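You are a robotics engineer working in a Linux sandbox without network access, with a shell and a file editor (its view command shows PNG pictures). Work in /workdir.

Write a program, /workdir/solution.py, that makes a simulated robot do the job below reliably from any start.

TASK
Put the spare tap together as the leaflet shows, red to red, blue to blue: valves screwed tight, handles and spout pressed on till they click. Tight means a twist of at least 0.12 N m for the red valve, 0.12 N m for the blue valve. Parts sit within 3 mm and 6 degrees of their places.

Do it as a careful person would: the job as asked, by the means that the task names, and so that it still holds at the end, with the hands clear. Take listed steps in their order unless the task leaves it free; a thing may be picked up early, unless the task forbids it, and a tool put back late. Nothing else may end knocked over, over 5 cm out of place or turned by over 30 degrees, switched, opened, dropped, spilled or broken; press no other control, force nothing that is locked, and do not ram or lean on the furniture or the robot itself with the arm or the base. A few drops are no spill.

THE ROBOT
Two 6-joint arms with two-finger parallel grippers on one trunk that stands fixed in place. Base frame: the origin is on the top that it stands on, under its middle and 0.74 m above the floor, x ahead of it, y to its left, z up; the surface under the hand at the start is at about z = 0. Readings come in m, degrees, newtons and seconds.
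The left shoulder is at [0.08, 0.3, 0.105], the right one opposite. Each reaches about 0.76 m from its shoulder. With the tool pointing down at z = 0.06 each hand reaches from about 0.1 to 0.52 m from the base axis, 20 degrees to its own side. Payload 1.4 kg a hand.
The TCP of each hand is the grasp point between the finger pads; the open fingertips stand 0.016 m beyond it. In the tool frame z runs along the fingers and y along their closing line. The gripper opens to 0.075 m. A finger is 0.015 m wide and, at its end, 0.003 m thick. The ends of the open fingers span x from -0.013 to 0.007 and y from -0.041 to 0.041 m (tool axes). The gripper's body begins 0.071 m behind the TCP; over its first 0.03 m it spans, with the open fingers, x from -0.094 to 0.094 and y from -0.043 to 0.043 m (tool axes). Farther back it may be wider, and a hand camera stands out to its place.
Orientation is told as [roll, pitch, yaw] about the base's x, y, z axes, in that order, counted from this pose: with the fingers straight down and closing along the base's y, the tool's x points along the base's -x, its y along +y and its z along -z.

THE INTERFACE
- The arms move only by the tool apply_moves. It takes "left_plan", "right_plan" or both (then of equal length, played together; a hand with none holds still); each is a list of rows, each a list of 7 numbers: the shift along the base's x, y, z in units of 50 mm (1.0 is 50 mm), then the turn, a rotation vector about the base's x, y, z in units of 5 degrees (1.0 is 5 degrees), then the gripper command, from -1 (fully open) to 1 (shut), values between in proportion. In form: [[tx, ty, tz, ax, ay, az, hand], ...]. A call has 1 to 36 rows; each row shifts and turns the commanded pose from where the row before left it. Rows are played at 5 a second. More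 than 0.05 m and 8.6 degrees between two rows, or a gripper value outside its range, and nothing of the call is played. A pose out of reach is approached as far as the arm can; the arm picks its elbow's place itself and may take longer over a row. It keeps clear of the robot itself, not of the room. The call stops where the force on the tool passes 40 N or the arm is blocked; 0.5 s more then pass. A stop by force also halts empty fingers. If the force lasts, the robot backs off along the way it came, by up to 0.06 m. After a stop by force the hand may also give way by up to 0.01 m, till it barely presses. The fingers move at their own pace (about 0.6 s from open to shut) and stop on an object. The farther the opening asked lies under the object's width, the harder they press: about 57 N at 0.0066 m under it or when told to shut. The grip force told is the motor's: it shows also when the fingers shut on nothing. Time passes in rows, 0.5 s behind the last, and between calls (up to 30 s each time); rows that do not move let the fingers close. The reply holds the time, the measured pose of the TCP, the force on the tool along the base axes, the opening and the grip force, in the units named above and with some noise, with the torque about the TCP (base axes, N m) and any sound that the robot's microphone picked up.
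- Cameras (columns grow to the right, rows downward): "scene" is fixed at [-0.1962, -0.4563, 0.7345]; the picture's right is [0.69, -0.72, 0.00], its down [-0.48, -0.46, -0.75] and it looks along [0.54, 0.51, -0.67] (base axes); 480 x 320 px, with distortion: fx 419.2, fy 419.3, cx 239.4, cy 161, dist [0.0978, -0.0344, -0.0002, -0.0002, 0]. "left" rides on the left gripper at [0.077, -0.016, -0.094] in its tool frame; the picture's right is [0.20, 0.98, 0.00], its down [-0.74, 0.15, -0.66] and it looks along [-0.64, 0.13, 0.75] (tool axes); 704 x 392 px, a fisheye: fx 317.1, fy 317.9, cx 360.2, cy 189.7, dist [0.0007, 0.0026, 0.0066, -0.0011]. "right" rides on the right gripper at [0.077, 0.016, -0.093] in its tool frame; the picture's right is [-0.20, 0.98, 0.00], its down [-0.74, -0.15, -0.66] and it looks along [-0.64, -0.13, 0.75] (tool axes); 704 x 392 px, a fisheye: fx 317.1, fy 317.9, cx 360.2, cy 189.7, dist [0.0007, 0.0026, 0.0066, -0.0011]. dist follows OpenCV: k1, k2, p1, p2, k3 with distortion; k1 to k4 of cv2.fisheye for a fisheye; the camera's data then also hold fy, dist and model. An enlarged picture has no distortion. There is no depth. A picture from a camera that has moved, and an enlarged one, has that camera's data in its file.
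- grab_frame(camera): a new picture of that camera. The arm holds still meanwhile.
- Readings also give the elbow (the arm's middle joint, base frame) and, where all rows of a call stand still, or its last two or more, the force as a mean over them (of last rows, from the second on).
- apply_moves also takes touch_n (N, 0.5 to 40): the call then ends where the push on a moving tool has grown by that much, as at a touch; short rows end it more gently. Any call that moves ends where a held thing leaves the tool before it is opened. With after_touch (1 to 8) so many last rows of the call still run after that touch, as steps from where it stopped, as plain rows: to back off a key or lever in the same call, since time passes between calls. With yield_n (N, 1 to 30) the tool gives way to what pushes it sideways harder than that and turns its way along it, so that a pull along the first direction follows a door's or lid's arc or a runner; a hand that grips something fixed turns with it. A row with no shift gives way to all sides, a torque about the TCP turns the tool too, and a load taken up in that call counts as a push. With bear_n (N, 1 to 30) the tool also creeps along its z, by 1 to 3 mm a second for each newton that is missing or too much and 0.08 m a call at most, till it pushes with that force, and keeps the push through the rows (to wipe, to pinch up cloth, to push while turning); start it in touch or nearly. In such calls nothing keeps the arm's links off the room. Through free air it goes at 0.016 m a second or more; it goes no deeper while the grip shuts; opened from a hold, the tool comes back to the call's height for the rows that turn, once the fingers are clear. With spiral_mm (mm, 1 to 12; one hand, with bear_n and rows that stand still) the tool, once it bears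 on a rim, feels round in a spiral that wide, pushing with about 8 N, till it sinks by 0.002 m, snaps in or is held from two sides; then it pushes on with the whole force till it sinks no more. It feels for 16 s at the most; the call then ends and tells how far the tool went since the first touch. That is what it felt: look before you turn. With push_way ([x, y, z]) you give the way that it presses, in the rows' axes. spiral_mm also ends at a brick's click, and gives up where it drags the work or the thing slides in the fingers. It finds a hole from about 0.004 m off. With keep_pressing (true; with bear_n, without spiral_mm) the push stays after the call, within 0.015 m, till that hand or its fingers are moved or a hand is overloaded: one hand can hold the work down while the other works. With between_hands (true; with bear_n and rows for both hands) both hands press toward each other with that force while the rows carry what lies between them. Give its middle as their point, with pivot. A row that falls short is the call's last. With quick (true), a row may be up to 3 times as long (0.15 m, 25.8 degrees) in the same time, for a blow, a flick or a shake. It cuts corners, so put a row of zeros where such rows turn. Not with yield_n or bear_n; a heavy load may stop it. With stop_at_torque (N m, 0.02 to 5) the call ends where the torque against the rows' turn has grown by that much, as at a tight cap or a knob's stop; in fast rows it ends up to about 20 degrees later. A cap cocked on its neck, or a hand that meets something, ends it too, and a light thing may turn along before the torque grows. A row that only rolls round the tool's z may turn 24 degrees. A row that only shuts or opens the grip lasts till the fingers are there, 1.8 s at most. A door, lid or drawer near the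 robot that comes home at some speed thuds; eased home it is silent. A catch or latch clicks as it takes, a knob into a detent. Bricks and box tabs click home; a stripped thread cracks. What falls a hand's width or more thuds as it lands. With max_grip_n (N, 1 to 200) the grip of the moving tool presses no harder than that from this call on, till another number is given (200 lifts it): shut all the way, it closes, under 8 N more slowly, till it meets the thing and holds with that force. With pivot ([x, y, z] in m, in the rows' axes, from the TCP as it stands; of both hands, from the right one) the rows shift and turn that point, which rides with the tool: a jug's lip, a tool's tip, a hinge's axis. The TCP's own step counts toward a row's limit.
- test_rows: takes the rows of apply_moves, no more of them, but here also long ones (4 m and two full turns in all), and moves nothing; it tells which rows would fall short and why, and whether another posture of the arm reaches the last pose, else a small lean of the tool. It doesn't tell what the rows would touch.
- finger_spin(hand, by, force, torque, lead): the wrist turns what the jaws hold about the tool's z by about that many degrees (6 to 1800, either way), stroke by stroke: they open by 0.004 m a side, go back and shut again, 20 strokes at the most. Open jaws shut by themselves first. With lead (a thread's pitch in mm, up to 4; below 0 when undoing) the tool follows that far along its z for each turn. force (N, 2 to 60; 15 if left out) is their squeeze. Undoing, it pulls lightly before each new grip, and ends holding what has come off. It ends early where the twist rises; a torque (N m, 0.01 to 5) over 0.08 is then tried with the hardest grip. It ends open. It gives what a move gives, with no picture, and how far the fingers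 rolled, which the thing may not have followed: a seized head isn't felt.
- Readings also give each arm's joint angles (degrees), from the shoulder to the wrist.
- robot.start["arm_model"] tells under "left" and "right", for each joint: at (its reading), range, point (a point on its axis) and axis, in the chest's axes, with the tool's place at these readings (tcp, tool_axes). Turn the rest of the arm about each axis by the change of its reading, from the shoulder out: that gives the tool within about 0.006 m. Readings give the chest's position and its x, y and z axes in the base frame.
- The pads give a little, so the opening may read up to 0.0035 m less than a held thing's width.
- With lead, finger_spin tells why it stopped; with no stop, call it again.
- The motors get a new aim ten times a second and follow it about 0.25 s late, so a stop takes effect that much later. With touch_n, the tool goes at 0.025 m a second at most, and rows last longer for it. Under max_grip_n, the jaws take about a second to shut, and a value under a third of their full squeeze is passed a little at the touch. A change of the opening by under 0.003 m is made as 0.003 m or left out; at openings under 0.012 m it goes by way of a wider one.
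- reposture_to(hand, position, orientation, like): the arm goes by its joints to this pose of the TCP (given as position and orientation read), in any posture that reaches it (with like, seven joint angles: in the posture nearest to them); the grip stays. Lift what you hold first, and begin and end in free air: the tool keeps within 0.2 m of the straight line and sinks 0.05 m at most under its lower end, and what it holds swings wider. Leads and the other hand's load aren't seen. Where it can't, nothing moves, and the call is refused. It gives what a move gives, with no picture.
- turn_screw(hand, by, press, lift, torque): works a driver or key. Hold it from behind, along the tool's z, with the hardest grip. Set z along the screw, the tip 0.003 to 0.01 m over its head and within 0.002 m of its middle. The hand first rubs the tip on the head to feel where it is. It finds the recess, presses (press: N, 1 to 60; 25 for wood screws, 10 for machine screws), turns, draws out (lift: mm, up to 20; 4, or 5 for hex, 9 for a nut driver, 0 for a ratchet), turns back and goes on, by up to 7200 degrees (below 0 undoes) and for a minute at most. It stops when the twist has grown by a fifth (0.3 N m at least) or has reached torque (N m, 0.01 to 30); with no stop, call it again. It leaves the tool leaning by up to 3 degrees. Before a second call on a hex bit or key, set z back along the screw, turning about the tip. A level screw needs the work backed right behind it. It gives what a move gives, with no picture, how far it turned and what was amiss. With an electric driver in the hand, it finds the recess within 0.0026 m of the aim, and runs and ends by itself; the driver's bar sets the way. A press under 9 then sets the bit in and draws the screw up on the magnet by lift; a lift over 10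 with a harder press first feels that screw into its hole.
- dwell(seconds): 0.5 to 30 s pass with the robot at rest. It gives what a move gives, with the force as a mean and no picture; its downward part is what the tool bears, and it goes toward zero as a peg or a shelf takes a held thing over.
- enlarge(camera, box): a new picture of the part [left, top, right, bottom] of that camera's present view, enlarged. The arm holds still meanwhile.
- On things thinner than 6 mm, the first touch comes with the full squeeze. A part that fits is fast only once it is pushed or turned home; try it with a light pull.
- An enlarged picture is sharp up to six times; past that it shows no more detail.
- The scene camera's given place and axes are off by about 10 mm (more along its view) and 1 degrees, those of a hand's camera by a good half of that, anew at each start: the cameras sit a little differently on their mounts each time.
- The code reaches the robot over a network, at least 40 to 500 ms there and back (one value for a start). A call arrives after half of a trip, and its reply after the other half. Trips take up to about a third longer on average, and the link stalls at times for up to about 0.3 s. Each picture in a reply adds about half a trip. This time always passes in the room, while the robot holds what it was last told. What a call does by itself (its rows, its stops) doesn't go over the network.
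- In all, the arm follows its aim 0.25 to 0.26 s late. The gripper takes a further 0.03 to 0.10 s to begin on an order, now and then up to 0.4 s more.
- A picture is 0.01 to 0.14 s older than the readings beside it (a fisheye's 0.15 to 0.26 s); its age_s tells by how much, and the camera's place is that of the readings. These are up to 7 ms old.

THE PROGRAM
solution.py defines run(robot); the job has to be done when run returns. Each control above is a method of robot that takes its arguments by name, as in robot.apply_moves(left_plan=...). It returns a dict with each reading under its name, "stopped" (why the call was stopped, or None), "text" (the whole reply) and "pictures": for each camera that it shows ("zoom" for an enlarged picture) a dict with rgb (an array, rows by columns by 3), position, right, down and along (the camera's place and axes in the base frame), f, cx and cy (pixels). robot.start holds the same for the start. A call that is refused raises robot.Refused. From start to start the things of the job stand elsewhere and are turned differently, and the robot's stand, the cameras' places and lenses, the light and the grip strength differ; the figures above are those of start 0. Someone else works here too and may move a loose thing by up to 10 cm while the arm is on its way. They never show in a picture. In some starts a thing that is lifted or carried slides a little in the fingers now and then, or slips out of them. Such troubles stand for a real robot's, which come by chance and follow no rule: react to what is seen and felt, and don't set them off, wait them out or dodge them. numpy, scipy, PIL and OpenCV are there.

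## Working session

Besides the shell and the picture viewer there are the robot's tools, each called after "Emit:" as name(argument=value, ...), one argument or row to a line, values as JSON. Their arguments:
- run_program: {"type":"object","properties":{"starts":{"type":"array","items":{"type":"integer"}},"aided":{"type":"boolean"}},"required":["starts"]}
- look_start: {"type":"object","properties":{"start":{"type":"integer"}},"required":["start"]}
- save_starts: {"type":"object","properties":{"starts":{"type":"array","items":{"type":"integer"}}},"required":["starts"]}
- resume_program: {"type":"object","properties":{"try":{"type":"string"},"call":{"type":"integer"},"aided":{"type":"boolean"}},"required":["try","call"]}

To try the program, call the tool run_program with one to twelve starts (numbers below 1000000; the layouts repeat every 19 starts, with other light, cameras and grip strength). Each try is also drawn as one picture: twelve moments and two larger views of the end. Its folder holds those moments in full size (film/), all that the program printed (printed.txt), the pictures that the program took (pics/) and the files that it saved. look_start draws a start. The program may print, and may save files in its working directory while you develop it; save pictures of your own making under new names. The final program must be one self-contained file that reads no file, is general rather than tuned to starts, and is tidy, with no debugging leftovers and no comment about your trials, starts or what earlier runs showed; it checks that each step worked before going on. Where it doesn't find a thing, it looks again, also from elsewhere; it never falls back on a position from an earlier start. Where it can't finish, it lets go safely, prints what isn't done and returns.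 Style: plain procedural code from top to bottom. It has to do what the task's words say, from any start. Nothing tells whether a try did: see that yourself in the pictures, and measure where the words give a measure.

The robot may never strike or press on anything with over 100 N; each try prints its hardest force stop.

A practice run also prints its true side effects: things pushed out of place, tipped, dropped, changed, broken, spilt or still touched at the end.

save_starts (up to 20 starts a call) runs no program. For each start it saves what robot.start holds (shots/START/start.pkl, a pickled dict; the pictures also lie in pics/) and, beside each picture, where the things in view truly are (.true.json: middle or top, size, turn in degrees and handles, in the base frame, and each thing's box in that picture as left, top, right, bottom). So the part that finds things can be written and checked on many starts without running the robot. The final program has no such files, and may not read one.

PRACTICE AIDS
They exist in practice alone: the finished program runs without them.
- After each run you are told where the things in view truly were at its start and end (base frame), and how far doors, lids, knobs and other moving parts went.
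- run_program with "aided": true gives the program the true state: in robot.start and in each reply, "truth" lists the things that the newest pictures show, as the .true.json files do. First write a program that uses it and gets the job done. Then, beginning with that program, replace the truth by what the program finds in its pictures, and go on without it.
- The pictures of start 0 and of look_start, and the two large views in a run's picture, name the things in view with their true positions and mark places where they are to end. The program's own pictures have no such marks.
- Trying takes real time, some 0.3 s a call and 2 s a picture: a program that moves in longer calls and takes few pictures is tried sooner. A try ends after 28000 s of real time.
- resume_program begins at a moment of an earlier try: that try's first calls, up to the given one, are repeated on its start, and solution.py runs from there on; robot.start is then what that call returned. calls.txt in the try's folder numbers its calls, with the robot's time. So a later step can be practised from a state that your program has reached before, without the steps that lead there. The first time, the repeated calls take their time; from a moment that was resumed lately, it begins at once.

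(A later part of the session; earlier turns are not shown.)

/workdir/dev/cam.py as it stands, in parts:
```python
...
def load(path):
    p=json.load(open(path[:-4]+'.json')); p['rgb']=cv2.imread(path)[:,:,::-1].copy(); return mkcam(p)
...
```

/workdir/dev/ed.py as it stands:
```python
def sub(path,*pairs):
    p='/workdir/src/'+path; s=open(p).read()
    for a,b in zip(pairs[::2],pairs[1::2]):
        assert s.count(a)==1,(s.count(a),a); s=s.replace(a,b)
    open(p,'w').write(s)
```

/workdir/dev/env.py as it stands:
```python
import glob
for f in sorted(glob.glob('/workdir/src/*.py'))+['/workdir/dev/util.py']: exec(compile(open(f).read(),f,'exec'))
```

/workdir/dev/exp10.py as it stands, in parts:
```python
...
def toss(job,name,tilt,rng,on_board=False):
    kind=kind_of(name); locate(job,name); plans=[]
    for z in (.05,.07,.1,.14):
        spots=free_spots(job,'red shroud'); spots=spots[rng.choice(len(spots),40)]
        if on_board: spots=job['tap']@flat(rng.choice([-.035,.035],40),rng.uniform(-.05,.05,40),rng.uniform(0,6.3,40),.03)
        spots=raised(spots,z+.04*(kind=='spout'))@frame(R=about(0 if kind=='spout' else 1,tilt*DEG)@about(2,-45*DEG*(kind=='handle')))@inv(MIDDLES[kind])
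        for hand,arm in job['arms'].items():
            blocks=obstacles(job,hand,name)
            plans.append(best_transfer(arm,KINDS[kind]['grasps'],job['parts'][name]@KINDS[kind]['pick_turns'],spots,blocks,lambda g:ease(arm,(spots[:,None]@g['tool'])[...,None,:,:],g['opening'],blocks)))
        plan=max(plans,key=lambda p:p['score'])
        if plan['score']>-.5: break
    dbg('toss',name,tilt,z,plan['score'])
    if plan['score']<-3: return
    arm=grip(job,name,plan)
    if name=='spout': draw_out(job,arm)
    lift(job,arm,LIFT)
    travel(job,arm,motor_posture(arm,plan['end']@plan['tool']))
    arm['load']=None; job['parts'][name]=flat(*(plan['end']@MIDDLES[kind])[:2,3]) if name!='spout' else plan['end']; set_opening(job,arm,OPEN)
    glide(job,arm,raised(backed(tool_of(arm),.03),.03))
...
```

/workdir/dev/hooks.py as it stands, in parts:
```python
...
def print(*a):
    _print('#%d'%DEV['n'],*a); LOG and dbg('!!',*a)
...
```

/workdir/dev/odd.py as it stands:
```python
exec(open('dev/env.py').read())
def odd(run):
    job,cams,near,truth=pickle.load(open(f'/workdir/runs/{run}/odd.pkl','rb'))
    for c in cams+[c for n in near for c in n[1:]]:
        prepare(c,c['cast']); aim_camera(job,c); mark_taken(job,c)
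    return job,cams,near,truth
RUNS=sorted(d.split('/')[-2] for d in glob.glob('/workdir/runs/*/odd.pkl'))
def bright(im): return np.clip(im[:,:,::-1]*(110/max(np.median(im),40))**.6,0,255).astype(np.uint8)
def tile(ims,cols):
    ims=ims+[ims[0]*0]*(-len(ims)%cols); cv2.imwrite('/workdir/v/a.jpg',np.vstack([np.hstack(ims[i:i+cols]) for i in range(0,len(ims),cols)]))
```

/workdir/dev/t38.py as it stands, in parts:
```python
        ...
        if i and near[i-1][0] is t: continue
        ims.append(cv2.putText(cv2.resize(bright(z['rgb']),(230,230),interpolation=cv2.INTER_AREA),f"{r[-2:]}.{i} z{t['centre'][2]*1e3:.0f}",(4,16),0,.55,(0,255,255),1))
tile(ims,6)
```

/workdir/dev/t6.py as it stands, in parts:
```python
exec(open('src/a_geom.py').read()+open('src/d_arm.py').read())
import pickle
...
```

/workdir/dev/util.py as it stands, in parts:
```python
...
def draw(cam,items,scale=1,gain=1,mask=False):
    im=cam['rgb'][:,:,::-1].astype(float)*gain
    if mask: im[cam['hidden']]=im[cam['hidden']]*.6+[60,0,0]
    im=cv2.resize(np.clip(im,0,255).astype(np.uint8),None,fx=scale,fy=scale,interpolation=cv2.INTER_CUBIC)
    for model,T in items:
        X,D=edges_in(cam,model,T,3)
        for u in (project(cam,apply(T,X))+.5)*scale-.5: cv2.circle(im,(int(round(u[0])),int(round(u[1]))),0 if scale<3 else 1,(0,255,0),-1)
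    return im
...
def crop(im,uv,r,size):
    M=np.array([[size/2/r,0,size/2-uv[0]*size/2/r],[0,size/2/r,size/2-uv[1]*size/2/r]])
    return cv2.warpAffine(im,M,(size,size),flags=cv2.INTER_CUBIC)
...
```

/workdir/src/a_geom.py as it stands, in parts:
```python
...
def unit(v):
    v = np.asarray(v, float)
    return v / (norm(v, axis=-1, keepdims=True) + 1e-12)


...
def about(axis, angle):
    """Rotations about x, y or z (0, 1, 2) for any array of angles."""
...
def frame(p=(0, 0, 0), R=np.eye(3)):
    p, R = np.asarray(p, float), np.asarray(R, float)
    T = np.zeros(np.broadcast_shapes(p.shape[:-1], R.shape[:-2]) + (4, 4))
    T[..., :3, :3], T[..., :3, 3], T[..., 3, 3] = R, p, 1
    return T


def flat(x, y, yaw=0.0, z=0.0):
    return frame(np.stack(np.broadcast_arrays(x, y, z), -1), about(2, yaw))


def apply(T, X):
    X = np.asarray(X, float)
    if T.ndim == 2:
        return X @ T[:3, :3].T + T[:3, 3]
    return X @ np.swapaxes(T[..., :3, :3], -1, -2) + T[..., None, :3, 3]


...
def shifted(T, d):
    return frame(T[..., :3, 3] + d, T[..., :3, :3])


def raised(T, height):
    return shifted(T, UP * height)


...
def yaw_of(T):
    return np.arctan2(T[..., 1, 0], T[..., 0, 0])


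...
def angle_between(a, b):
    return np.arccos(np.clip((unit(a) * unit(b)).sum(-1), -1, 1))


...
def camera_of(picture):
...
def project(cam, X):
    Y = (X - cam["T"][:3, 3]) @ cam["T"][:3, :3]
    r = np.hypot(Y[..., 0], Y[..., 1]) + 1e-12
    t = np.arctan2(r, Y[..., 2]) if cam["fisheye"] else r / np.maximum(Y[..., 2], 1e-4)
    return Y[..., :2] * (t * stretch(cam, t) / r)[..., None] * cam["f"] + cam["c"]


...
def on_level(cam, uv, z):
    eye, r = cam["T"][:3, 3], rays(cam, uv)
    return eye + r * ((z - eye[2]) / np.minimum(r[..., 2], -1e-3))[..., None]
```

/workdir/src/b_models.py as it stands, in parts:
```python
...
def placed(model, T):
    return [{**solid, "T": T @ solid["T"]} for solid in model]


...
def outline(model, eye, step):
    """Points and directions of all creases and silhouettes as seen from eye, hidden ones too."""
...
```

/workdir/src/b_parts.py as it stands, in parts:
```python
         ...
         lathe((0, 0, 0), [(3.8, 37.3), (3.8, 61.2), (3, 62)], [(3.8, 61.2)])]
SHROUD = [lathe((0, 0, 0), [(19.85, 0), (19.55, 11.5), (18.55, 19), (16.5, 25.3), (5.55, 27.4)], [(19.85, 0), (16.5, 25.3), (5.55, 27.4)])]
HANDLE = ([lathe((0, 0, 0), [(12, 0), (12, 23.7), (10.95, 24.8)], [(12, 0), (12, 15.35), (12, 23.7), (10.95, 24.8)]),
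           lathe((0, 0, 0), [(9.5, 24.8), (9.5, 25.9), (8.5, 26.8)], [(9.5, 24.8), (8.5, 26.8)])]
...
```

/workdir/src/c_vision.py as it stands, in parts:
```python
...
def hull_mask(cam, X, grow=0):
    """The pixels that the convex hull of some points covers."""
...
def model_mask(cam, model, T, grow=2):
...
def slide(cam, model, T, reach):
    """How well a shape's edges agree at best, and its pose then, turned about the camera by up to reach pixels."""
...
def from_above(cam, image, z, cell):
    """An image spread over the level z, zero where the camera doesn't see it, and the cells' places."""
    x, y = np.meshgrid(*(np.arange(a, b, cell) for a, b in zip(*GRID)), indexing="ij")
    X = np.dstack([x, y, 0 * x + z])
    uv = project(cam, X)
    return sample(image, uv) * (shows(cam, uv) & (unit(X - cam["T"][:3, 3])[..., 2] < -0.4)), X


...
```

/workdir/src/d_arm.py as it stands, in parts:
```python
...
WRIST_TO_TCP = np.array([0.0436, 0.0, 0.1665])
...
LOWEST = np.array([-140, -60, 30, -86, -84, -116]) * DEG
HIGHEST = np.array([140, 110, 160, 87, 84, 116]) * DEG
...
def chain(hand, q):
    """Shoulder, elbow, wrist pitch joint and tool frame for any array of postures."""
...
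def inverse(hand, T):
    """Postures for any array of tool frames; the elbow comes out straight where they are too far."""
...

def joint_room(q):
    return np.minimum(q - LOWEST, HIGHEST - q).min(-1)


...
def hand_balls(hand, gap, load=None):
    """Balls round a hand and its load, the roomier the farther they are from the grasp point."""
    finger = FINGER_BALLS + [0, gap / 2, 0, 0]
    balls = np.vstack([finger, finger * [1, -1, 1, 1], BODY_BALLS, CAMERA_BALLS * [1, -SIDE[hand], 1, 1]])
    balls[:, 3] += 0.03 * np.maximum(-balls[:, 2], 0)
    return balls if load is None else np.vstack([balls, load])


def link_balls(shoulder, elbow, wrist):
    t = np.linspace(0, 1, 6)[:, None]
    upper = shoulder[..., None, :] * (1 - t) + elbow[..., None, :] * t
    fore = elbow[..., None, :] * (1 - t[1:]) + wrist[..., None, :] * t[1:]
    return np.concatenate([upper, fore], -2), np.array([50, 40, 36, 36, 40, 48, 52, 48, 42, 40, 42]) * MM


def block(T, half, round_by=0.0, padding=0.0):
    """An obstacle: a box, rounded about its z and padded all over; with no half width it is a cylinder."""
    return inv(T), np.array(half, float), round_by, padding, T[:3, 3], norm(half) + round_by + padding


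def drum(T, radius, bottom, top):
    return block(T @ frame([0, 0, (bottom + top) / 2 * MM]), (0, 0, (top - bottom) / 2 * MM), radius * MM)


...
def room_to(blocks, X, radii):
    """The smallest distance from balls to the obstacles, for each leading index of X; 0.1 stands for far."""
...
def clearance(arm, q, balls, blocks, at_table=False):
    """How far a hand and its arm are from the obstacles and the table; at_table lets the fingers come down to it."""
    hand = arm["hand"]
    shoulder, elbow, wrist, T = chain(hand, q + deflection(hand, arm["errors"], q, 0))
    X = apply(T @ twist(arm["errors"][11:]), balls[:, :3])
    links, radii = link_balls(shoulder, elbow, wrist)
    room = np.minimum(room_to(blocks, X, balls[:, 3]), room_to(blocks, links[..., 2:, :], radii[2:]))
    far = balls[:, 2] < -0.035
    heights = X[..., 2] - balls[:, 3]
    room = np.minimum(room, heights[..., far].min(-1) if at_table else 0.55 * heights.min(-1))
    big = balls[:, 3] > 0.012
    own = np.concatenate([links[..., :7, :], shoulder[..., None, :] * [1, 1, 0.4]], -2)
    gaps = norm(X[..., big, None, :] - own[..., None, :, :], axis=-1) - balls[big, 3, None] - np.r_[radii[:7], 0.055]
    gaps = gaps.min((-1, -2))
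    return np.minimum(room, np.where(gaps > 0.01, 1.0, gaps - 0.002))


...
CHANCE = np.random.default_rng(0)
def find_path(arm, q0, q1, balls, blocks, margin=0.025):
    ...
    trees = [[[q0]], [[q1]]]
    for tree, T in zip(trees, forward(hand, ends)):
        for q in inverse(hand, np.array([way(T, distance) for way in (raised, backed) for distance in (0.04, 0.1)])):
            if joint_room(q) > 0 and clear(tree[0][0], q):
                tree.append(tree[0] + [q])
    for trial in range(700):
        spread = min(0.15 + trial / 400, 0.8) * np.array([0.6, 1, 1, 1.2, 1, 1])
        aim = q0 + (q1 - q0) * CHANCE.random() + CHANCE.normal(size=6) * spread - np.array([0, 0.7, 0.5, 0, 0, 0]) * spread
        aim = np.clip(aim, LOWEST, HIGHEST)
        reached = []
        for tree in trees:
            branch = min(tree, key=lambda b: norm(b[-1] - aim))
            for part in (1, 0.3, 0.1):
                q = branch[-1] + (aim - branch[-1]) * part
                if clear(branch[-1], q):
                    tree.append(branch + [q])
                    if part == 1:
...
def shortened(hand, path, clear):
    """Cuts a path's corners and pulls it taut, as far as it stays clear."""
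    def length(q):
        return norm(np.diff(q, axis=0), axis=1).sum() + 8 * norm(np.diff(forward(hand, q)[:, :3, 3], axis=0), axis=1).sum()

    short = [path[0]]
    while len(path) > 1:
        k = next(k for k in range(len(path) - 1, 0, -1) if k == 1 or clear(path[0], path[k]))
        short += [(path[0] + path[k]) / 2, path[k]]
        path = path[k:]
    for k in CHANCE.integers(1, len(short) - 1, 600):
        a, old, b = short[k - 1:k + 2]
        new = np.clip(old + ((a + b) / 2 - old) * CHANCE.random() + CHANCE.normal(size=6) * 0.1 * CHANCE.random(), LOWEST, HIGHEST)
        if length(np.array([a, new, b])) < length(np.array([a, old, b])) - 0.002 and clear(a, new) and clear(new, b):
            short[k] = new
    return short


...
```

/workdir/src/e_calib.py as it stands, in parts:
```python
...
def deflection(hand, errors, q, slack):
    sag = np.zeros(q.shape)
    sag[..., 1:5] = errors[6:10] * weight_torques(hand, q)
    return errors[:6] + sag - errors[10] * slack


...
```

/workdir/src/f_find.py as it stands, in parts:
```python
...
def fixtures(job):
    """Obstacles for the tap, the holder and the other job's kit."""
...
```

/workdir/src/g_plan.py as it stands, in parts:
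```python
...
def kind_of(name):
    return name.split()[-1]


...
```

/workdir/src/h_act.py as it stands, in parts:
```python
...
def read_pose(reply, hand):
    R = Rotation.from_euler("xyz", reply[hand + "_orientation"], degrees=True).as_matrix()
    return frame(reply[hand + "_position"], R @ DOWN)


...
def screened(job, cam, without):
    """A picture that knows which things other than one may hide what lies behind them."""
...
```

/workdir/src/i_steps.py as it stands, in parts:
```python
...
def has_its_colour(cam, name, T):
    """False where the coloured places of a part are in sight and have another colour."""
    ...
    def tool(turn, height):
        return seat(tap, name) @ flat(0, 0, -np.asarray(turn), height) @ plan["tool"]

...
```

View /workdir/v/a.jpg

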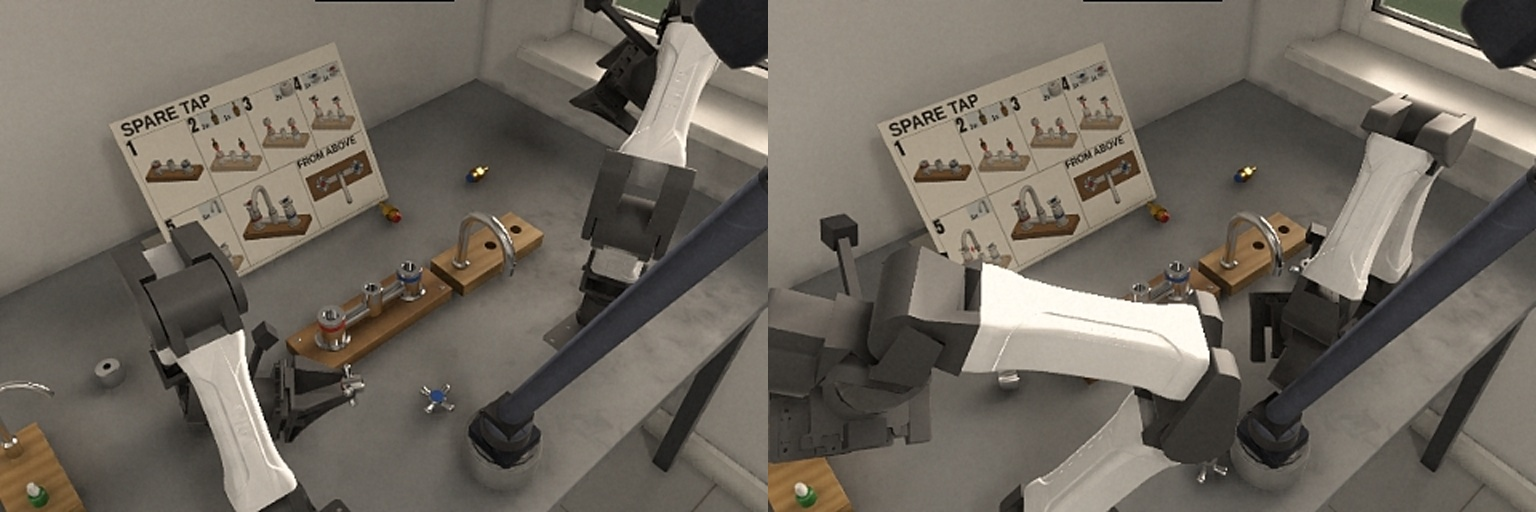

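```bash
cd /workdir && cat > dev/t39.py <<'E'
exec(open('dev/odd.py').read())
job,cams,near,truth=odd('026_start18')
for h,p,o in (('left',[0.1673, 0.1299, 0.095],[-15.9, 75.5, 40.8]),('right',[0.1617, -0.1852, 0.0666],[-7.0, 44.0, 142.5])):
    T=read_pose({h+'_position':p,h+'_orientation':o},h); q=inverse(h,T); arm=job['arms'][h]
    print(h,q/DEG); qq=q+deflection(h,arm['errors'],q,0)
    s,e,w,T=chain(h,qq); print(e*1e3,w*1e3,(T[:3,3]-T[:3,:3]@WRIST_TO_TCP)*1e3,T[:3,3]*1e3)
    b=hand_balls(h,.03); X=apply(T,b[:,:3]); print(np.sort(X[:,2]-b[:,3])[:4]*1e3)
print(job['things']['holder'][:3,3],job['parts']['spout'][:3,3],yaw_of(job['parts']['spout'])/DEG,job['tap'][:3,3],yaw_of(job['tap'])/DEG)
E
python3 dev/t39.py; grep -n "^21[5-9]" runs/024_start1/calls.txt; sed -n '/#217/,+1p' runs/024_start1/log.txt | cut -c1-200
```

```text
left [ -7.61  25.53 135.85  78.39 -61.43 -23.05]
[193.   285.09 343.2 ] [327.57 269.99 130.32] [263.37 277.19  94.24] [169.78 132.81  98.51]
[14.05 16.77 20.44 20.45]
right [ 98.07   0.65 139.44  69.6  -34.73 -37.79]
[  56.59 -278.21  368.99] [ 24.82 -75.09 222.74] [  30.06 -108.55  156.95] [ 156.82 -177.05   62.82]
[34.96 40.96 45.07 45.3 ]
[ 0.28 -0.26  0.  ] [0.28 0.34 0.05] 0.01822217893193727 [ 0.29 -0.01  0.  ] 1.2075720806135342
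215:215 446.9 s enlarge
216:216 449.1 s apply_moves
217:217 456.9 s apply_moves
218:218 458.4 s apply_moves
219:219 458.5 s grab_frame
   #217 right {} F [2.3, -2.4, 2.7] gap 0.0437 | the right forearm leant on something, up to 16 N
   #218 right {} F [2.5, -1.0, 2.9] gap 0.0437 | the right forearm leant on something, up to 20 N
```

```bash
cd /workdir && cat > dev/t39.py <<'E'
exec(open('dev/odd.py').read())
job,cams,near,truth=odd('026_start18')
ims=[]
P={'027':(('left',[0.1673, 0.1299, 0.095],[-15.9, 75.5, 40.8]),('right',[0.2438, -0.4024, 0.3005],[27.2, 30.5, -154.4])),'028':(('left',[0.2449, 0.3967, 0.3038],[-26.6, 31.0, 154.1]),('right',[0.1617, -0.1852, 0.0666],[-7.0, 44.0, 142.5]))}
for r in P:
    f=sorted(glob.glob(f'/workdir/runs/{r}_start18/pics/*scene.png'))[-1]; j=json.load(open(f[:-3]+'json')); j['rgb']=cv2.imread(f)[:,:,::-1]; c=camera_of(j)
    im=cv2.resize(bright(c['rgb']),None,fx=2,fy=2,interpolation=cv2.INTER_CUBIC)
    for h,p,o in P[r]:
        T=read_pose({h+'_position':p,h+'_orientation':o},h); q=inverse(h,T); arm=job['arms'][h]
        qq=q+deflection(h,arm['errors'],q,0); s,e,w,T=chain(h,qq); L,R=link_balls(s,e,w)
        sw=T[:3,3]-T[:3,:3]@WRIST_TO_TCP; ax=(about(2,qq[0])@about(1,qq[1:4].sum()-np.pi))[:,0]
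        for X,rr,col in [(x,y,(0,255,0)) for x,y in zip(L,R)]+[(sw,.04,(0,255,255)),(sw+ax*.055,.033,(0,0,255))]:
            cv2.circle(im,tuple((project(c,X)*2).astype(int).tolist()),int(2*rr*c['f'][0]/((X-c['T'][:3,3])@c['T'][:3,2])),col,1)
    ims.append(im)
tile(ims,2)
E
python3 dev/t39.py
```

```text
(no output)
```

View /workdir/v/a.jpg

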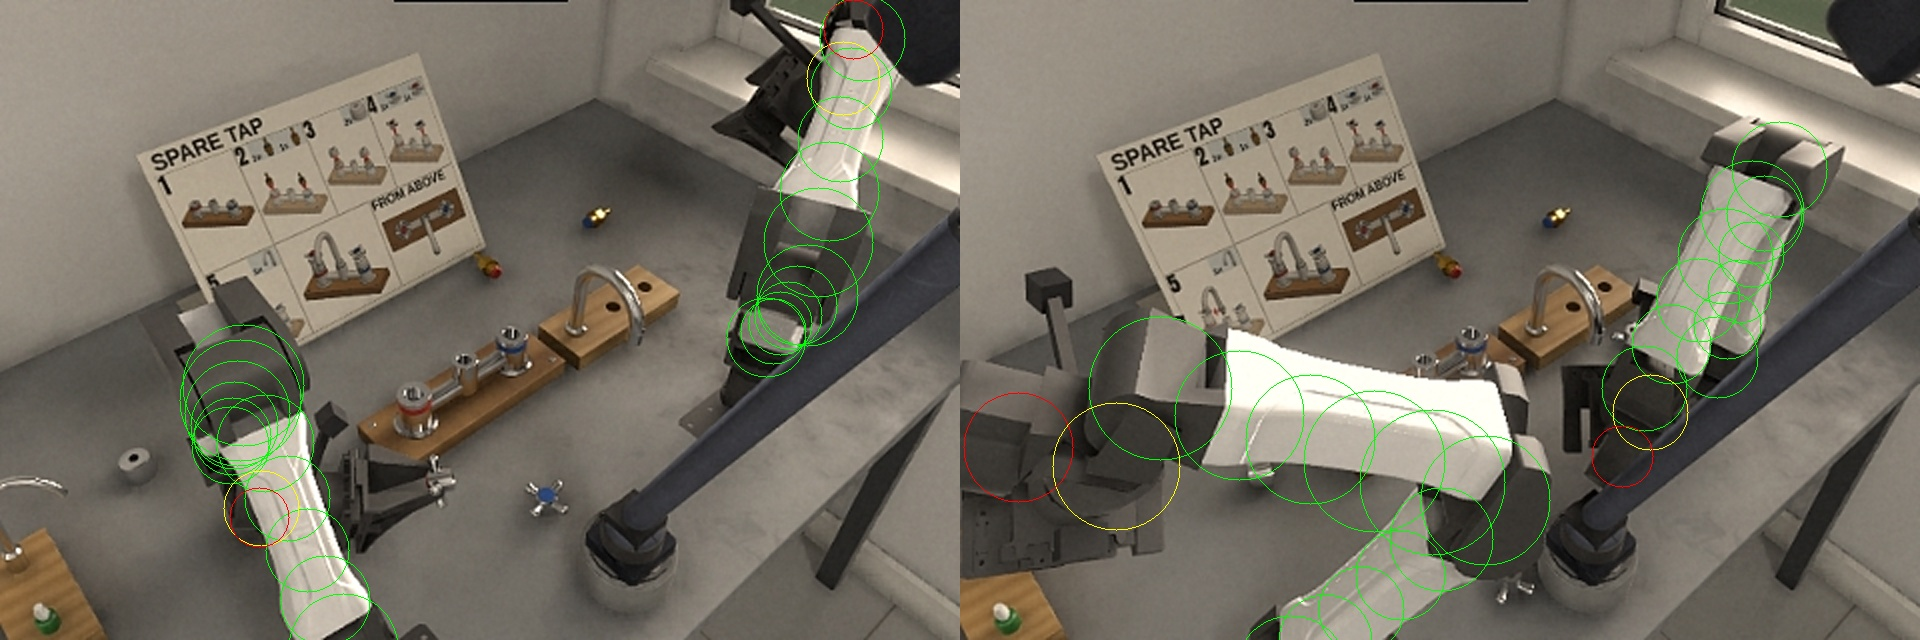

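```bash
cd /workdir && python3 - <<'E'
exec(open('dev/ed.py').read())
sub('d_arm.py','''def link_balls(shoulder, elbow, wrist):
    t = np.linspace(0, 1, 6)[:, None]
    upper = shoulder[..., None, :] * (1 - t) + elbow[..., None, :] * t
    fore = elbow[..., None, :] * (1 - t[1:]) + wrist[..., None, :] * t[1:]
    return np.concatenate([upper, fore], -2), np.array([50, 40, 36, 36, 40, 48, 52, 48, 42, 40, 42]) * MM
''','''def link_balls(shoulder, elbow, wrist, tool):
    """Balls round the upper arm, the forearm and the sway motor, which stands out along its axis."""
    t = np.linspace(0, 1, 6)[:, None]
    sway = tool[..., :3, 3] - tool[..., :3, :3] @ WRIST_TO_TCP
    motor = sway + 0.06 * unit(np.cross(sway - wrist, np.cross(wrist - elbow, elbow - shoulder)))
    upper = shoulder[..., None, :] * (1 - t) + elbow[..., None, :] * t
    fore = elbow[..., None, :] * (1 - t[1:]) + wrist[..., None, :] * t[1:]
    return (np.concatenate([upper, fore, np.stack([(wrist + motor) / 2, motor], -2)], -2),
            np.array([50, 40, 36, 36, 40, 48, 52, 48, 42, 40, 42, 38, 38]) * MM)
''','''    links, radii = link_balls(shoulder, elbow, wrist)
    room = np.minimum(room_to(blocks, X, balls[:, 3]), room_to(blocks, links[..., 2:, :], radii[2:]))
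''','''    links, radii = link_balls(shoulder, elbow, wrist, T)
    room = np.minimum(room_to(blocks, X, balls[:, 3]), room_to(blocks, links[..., 2:, :], radii[2:]))
    room = np.minimum(room, links[..., -1, 2] - radii[-1])
''','aim = np.clip(aim, LOWEST, HIGHEST)','aim = within_limits(aim)',
'new = np.clip(old + ((a + b) / 2 - old) * CHANCE.random() + CHANCE.normal(size=6) * 0.1 * CHANCE.random(), LOWEST, HIGHEST)',
'new = within_limits(old + ((a + b) / 2 - old) * CHANCE.random() + CHANCE.normal(size=6) * 0.1 * CHANCE.random())',
'''def joint_room(q):''','''def within_limits(q):
    return np.clip(q, LOWEST + 4 * DEG, HIGHEST - 4 * DEG)


def joint_room(q):''')
E
cat > dev/t39.py <<'E'
exec(open('dev/odd.py').read())
q=np.array([0,25,72,82,0,0])*DEG; s,e,w,T=chain('left',q); print(link_balls(s,e,w,T)[0][-3:],T[:3,3])
ims=[]
for r,idx in (('026_start15',(2,10)),('026_start16',(2,10)),('026_start18',(0,6))):
    job,cams,near,truth=odd(r)
    for i in idx:
        c=near[i][1]; im=bright(c['rgb'])
        F=cv2.GaussianBlur(c['features'],(0,0),0.8); g=np.sqrt((cv2.Sobel(F,-1,1,0)**2+cv2.Sobel(F,-1,0,1)**2).sum(2))/8
        known=c['hidden']|c['taken']|model_mask(c,TAP,job['tap'],5)|model_mask(c,HOLDER[:1],job['things']['holder'],5)
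        im[(g>.035)&~known]=(0,255,0); im[(g>.07)&~known]=(0,0,255); im[known]//=2
        ims.append(im)
tile(ims,2)
E
python3 dev/t39.py
```

```text
[[0.44 0.3  0.37]
 [0.41 0.3  0.34]
 [0.38 0.3  0.3 ]] [0.4  0.3  0.13]
```

View /workdir/v/a.jpg

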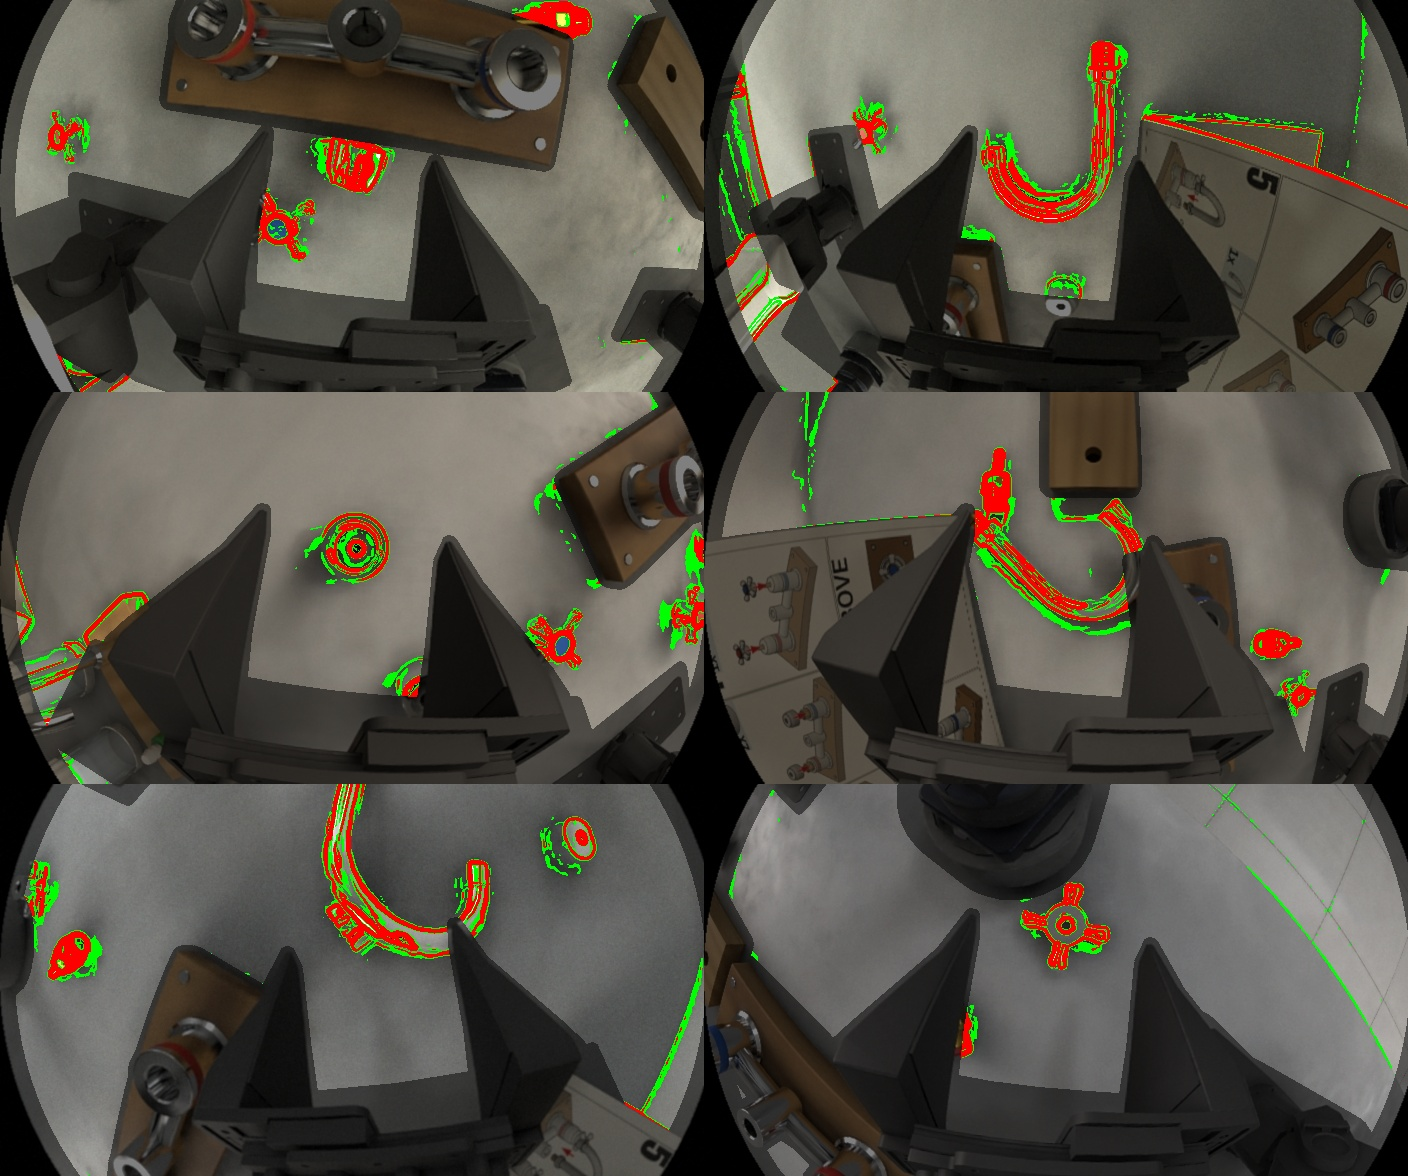

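```bash
cd /workdir
python3 - <<'E'
exec(open('dev/ed.py').read())
sub('d_arm.py','np.cross(wrist - elbow, elbow - shoulder)','np.cross(elbow - shoulder, wrist - elbow)')
sub('b_parts.py','[(19.85, 0), (16.5, 25.3), (5.55, 27.4)])]','[(19.85, 0), (17.6, 0), (16.5, 25.3), (5.55, 27.4)])]',
 '[(12, 0), (12, 15.35)','[(12, 0), (4.2, 0), (12, 15.35)')
E
cat > dev/new1.py <<'E'
def lowest_point(model, T):
    return min(apply(T, outline(model, apply(inv(T), eye), 0.002)[0])[:, 2].min() for eye in 9 * np.eye(3)[:2])


def resting(kind, tilt, spin=0):
    """A part that is tilted that far and touches the table, its middle over the origin."""
    T = frame(R=about(1, tilt * DEG) @ about(2, spin * DEG)) @ inv(MIDDLES[kind])
    return raised(T, -lowest_point(KINDS[kind]["model"], T))


RESTS = {"valve": [(96, 0), (96, 30), (0, 0)], "shroud": [(0, 0), (95, 0), (180, 0)],
         "handle": [(0, 0), (55, 45), (180, 0), (168, 45)], "spout": [(90, 90), (90, -90)]}
RADII = {"valve": 0.03, "shroud": 0.024, "handle": 0.03, "spout": 0.08}


def unexplained_edges(job, cam, name):
    """The picture with all known things but one hidden, except for the boards' tops, and its pixels that lie on an edge."""
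    solids = screened(job, cam, name)["screen"]
    boxes = [solid for solid in solids if solid["kind"] == "box"]
    known = model_mask(cam, boxes, np.eye(4), 6)
    for solid in boxes:
        known &= ~hull_mask(cam, apply(solid["T"], (solid["half"] - [0.005, 0.005, 0]) * list(product((-1, 1), (-1, 1), [1]))))
    known |= cam["hidden"] | cam["taken"] | model_mask(cam, [solid for solid in solids if solid["kind"] != "box"], np.eye(4), 5)
    F = cv2.GaussianBlur(cam["features"], (0, 0), 0.8)
    return {**cam, "hidden": known}, np.hypot(norm(cv2.Sobel(F, -1, 1, 0), axis=2), norm(cv2.Sobel(F, -1, 0, 1), axis=2)) > 0.45


def busy_places(job, cams, name):
    """Points on the table round which the pictures show many edges that no known thing accounts for, the busiest first."""
    cell, radius, busy, seen = 0.002, RADII[kind_of(name)], 0, 0
    for cam in cams:
        view, edges = unexplained_edges(job, cam, name)
        layers = [from_above(view, image, 0.014, cell) for image in (edges, np.ones(edges.shape))]
        busy, seen, X = busy + layers[0][0], seen + layers[1][0], layers[0][1]
    share = cv2.blur(busy / np.maximum(seen, 1), (5, 5))
    share *= (share > 0.4) & (room_to(surroundings(job), X[..., None, :], 0.0) > 0)
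    share, places = cv2.GaussianBlur(share, (0, 0), 0.55 * radius / cell), []
    while share.max() > 0.05 and len(places) < 5:
        places.append((X[np.unravel_index(share.argmax(), share.shape)],share.max()))
        share[norm(X - places[-1][0], axis=-1) < 1.5 * radius] = 0
    return places

def surroundings(job):
    tap=job['tap']
    blocks = [block(job["things"]["kit"] @ flat(*at), half) for at, half in KIT if "kit" in job["things"]]
    blocks += [drum(np.eye(4), 50, 0, 70), drum(np.eye(4), 25, 0, 900), block(flat(tap[0, 3] + BACK_WALL + 0.5, 0), (0.5, 2, 2))]
    blocks += [block(flat(0, tap[1, 3] - distance - 0.5), (2, 0.5, height)) for distance, height in WINDOW]
    return blocks + [block(job["things"]["leaflet"] @ frame([0.075, 0, 0.132], about(1, 30 * DEG)) @ frame([0.05, 0, 0]), (0.052, 0.212, 0.155))]
E
cat > dev/t40.py <<'E'
exec(open('dev/odd.py').read()); exec(open('dev/new1.py').read())
for r in RUNS:
    job,cams,near,truth=odd(r); job['parts']={}
    tr=[t for t in truth if t['name'].split()[-1] in('shroud','handle','valve','spout') and 'filter' not in t['name']]
    def tag(p):
        t=min(tr,key=lambda t:norm(np.subtract(t['centre'],p)[:2])); d=norm(np.subtract(t['centre'],p)[:2])
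        return f"{t['name'].split()[-1]}{d*1e3:.0f}" if d<.08 else str((p[:2]*1e3).round())
    for name in('red shroud','spout'):
        t0=time.time(); P=busy_places(job,cams,name); print(r,name,[(tag(p),round(float(s),2)) for p,s in P],round(time.time()-t0,1))
    print('   ',' | '.join(t['name'].split()[-1]+': '+(lambda P:'-' if not P else (lambda p,s:f"{norm((p-t['centre'])[:2])*1e3:.0f}/{s:.2f}")(*min(P,key=lambda x:norm(x[0]-t['centre']))))(busy_places(job,[c],'x '+t['name'].split()[-1])) for t,c,z in near))
E
python3 dev/t40.py
```

```text
026_start12 red shroud [('valve8', 0.69), ('valve12', 0.68), ('handle6', 0.57), ('shroud4', 0.56), ('handle5', 0.55)] 1.1
026_start12 spout [('spout43', 0.19), ('valve22', 0.17), ('[412. 716.]', 0.14), ('valve4', 0.13), ('[316. -50.]', 0.12)] 1.1
    shroud: 3/0.35 | shroud: 11/0.28 | shroud: 10/0.45 | shroud: 8/0.33 | valve: 9/0.31 | handle: 7/0.27 | handle: 1/0.32 | handle: 5/0.28 | handle: 7/0.36 | spout: 37/0.19 | spout: 44/0.13
026_start15 red shroud [('valve14', 0.69), ('[348. 684.]', 0.64), ('handle16', 0.56), ('handle16', 0.54), ('valve15', 0.53)] 1.0
026_start15 spout [('[334. 676.]', 0.16), ('valve25', 0.16), ('spout26', 0.14), ('handle19', 0.12), ('handle15', 0.09)] 1.0
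    shroud: 13/0.32 | shroud: 20/0.35 | shroud: 17/0.46 | shroud: 235/0.44 | valve: 14/0.30 | valve: 16/0.39 | handle: 16/0.27 | handle: 17/0.26 | handle: 17/0.26 | handle: 14/0.32 | spout: 53/0.20 | spout: 34/0.18
026_start16 red shroud [('valve33', 0.76), ('valve12', 0.69), ('handle7', 0.56), ('valve3', 0.55), ('[420. 684.]', 0.53)] 1.1
026_start16 spout [('valve37', 0.22), ('valve15', 0.15), ('[400. 676.]', 0.15), ('[698. -72.]', 0.09), ('spout62', 0.09)] 0.9
    shroud: 99/0.38 | shroud: 14/0.29 | shroud: 3/0.20 | shroud: 13/0.35 | valve: 12/0.31 | valve: 12/0.43 | handle: 3/0.25 | handle: 6/0.31 | handle: 6/0.27 | handle: 6/0.27 | spout: 63/0.17 | spout: 52/0.19
026_start18 red shroud [('valve9', 0.7), ('valve19', 0.68), ('handle2', 0.61), ('handle16', 0.53), ('shroud13', 0.51)] 1.0
026_start18 spout [('valve15', 0.15), ('spout30', 0.14), ('handle23', 0.13), ('valve16', 0.12), ('[422. 508.]', 0.09)] 1.0
    shroud: 9/0.43 | shroud: 9/0.38 | shroud: 13/0.27 | shroud: 7/0.30 | valve: 290/0.29 | valve: 7/0.37 | handle: 2/0.18 | handle: 4/0.28 | handle: 14/0.16 | handle: 7/0.25 | spout: 33/0.14 | spout: 32/0.16
```

```bash
cd /workdir && cat >> dev/new1.py <<'E'


def guesses(job, cam, name, point):
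    """For each way in which a part can rest near a point, the poses that agree best with a picture."""
    kind, view, eye = kind_of(name), screened(job, cam, name), cam["T"][:3, 3]
    reach = int(0.8 * RADII[kind] * cam["f"][0] / norm(point - eye))
    on_board = room_to(fixtures(job), point[None], 0.0) < RADII[kind] / 2
    for (tilt, spin), level in product(RESTS[kind], (0, 0.023)[:1 + on_board]):
        rest, tried = raised(resting(kind, tilt, spin), level), []
        height = (rest @ MIDDLES[kind])[2, 3]
        for yaw in np.arange(0, 360, 10) * DEG:
            T = flat(*on_level(cam, project(cam, point), height)[:2], yaw) @ rest
            score, slid = slide(view, KINDS[kind]["model"], T, reach)
            middle = on_level(cam, project(cam, (slid @ MIDDLES[kind])[:3, 3]), height)
            tried.append((score, shifted(T, middle - (T @ MIDDLES[kind])[:3, 3])))
        yield from (T for _, T in sorted(tried, key=lambda pair: -pair[0])[:4])


def recognise(job, cams, name, point):
    """The likeliest pose of a part that lies anyhow near a point, from pictures of several sides, and how sure that is."""
    kind, found = kind_of(name), []
    views = [screened(job, cam, name) for cam in cams]
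    for T in (T for cam in cams for T in guesses(job, cam, name, point)):
        axes = frame((T @ MIDDLES[kind])[:3, 3])
        model, tilt = placed(KINDS[kind]["model"], inv(axes) @ T), (8 if kind == "spout" else 3) * DEG
        fitted = fit(views, model, axes, [0.006] * 3 + [tilt, tilt, 8 * DEG], (7, 5, 3.5, 2.5))[0]
        qualities = [fit([view], model, fitted, [0.002] * 3 + [DEG] * 3, (2.5, 1.5, 1.1))[1] for view in views]
        T = fitted @ inv(axes) @ T
        found.append((np.mean(qualities) * all(has_its_colour(cam, name, T) for cam in cams), T))
    return sorted(found, key=lambda pair: -pair[0])
E
cat > dev/t41.py <<'E'
exec(open('dev/odd.py').read()); exec(open('dev/new1.py').read())
ims=[]; want=sys.argv[1].split(',')
for r in RUNS:
    job,cams,near,truth=odd(r); job['parts']={}
    for i,(t,c,z) in enumerate(near):
        kind=t['name'].split()[-1]
        if (i and near[i-1][0] is t) or kind not in want: continue
        name=(t['name'].split()[0] if kind in('valve','handle') else 'red')+' '+kind if kind!='spout' else 'spout'
        two=[n for n in near if n[0] is t]
        P=busy_places(job,[n[1] for n in two],name); p=min(P,key=lambda x:norm(x[0]-t['centre']))[0]
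        t0=time.time(); vs=[n[1] for n in two]; F=recognise(job,vs,name,p)
        best={}
        for q,T in F: best.setdefault(int(round(angle_between(T[:3,2],UP)/DEG/30)*30) if kind!='spout' else int(np.sign(T[2,1])),round(q,2))
        q,T=F[0]; print(r[-2:],i,name,'z%.0f'%(t['centre'][2]*1e3),'start off %.0f'%(norm((p-t['centre'])[:2])*1e3),best,(((T@MIDDLES[kind])[:3,3]-t['centre'])*1e3).round(),'tilt %.0f low %.0f'%(angle_between(T[:3,2],UP)/DEG,lowest_point(KINDS[kind]['model'],T)*1e3),'%.0fs'%(time.time()-t0))
        for n in two: 
            z=n[2] if kind!='spout' else n[1]
            im=draw({**z,'rgb':bright(z['rgb'])[:,:,::-1]},[(KINDS[kind]['model'],T)])
            if kind=='spout': im=crop(im,project(z,np.array(t['centre'])),130,390)
            ims.append(cv2.putText(cv2.resize(im,(260,260) if kind!='spout' else (390,390),interpolation=cv2.INTER_AREA),f"{r[-2:]}.{i}",(4,16),0,.55,(0,255,255),1))
tile(ims,6 if 'spout' not in want else 4)
E
python3 dev/t41.py shroud,handle
```

```text
12 0 red shroud z14 start off 5 {0: 0.53, 180: 0.33, 90: 0.33} [ 5. -2. -0.] tilt 1 low -1 3s
12 2 red shroud z14 start off 8 {0: 0.69, 90: 0.43, 180: 0.4} [ 9. -2. -0.] tilt 1 low -1 3s
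12 5 red handle z14 start off 5 {0: 0.51, 180: 0.44, 150: 0.4, 30: 0.37, 60: 0.36} [ 5. -3.  0.] tilt 1 low -0 6s
12 7 blue handle z14 start off 5 {0: 0.52, 180: 0.47, 60: 0.4} [ 4. -2. -0.] tilt 1 low -1 7s
15 0 red shroud z14 start off 16 {0: 0.57, 180: 0.38, 90: 0.35} [-15.   1.  -1.] tilt 1 low -2 3s
15 2 red shroud z20 start off 185 {90: 0.3, 0: 0.26, 180: 0.25} [ 118. -126.   -6.] tilt 91 low -5 2s
15 6 red handle z14 start off 217 {60: 0.23, 180: 0.21, 0: 0.2} [222. -42.   1.] tilt 54 low -3 3s
15 8 blue handle z14 start off 14 {0: 0.52, 180: 0.45, 60: 0.41, 30: 0.41} [-15.   1.   0.] tilt 2 low -0 6s
16 0 red shroud z14 start off 109 {0: 0.4, 180: 0.39, 90: 0.33} [103.  -4.   1.] tilt 2 low 1 2s
16 2 red shroud z14 start off 10 {0: 0.41, 180: 0.37, 90: 0.31} [-2.  6. -1.] tilt 2 low -2 3s
16 6 red handle z14 start off 3 {0: 0.49, 180: 0.44, 30: 0.38} [-1.  1. -0.] tilt 1 low -0 7s
16 8 blue handle z14 start off 7 {0: 0.52, 180: 0.43, 30: 0.41, 60: 0.35} [-4.  4. -2.] tilt 2 low -2 7s
18 0 red shroud z19 start off 9 {90: 0.45, 0: 0.34, 180: 0.27} [-3.  7.  0.] tilt 99 low 0 3s
18 2 red shroud z14 start off 188 {90: 0.33, 0: 0.3, 180: 0.26} [-184.  -46.    6.] tilt 92 low 0 2s
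18 6 red handle z14 start off 3 {180: 0.63, 60: 0.34, 0: 0.0} [-1. -0.  3.] tilt 179 low 4 7s
18 8 blue handle z14 start off 11 {180: 0.57, 60: 0.34, 0: 0.0} [ 6.  3. -2.] tilt 179 low -1 7s
```

```bash
cd /workdir && cat > dev/t39.py <<'E'
exec(open('dev/odd.py').read()); exec(open('dev/new1.py').read())
ims=[]
for r,idx in (('026_start16',(0,1,2,3)),('026_start15',(2,3)),('026_start18',(0,1,6,7,8,9))):
    job,cams,near,truth=odd(r)
    for i in idx: ims.append(cv2.putText(cv2.resize(bright(near[i][2]['rgb']),(380,380),interpolation=cv2.INTER_AREA),f"{r[-2:]}.{i} {angle_between(near[i][1]['T'][:3,3]-near[i][0]['centre'],UP)/DEG:.0f}",(4,16),0,.55,(0,255,255),1))
tile(ims,4)
E
python3 dev/t39.py
```

```text
(no output)
```

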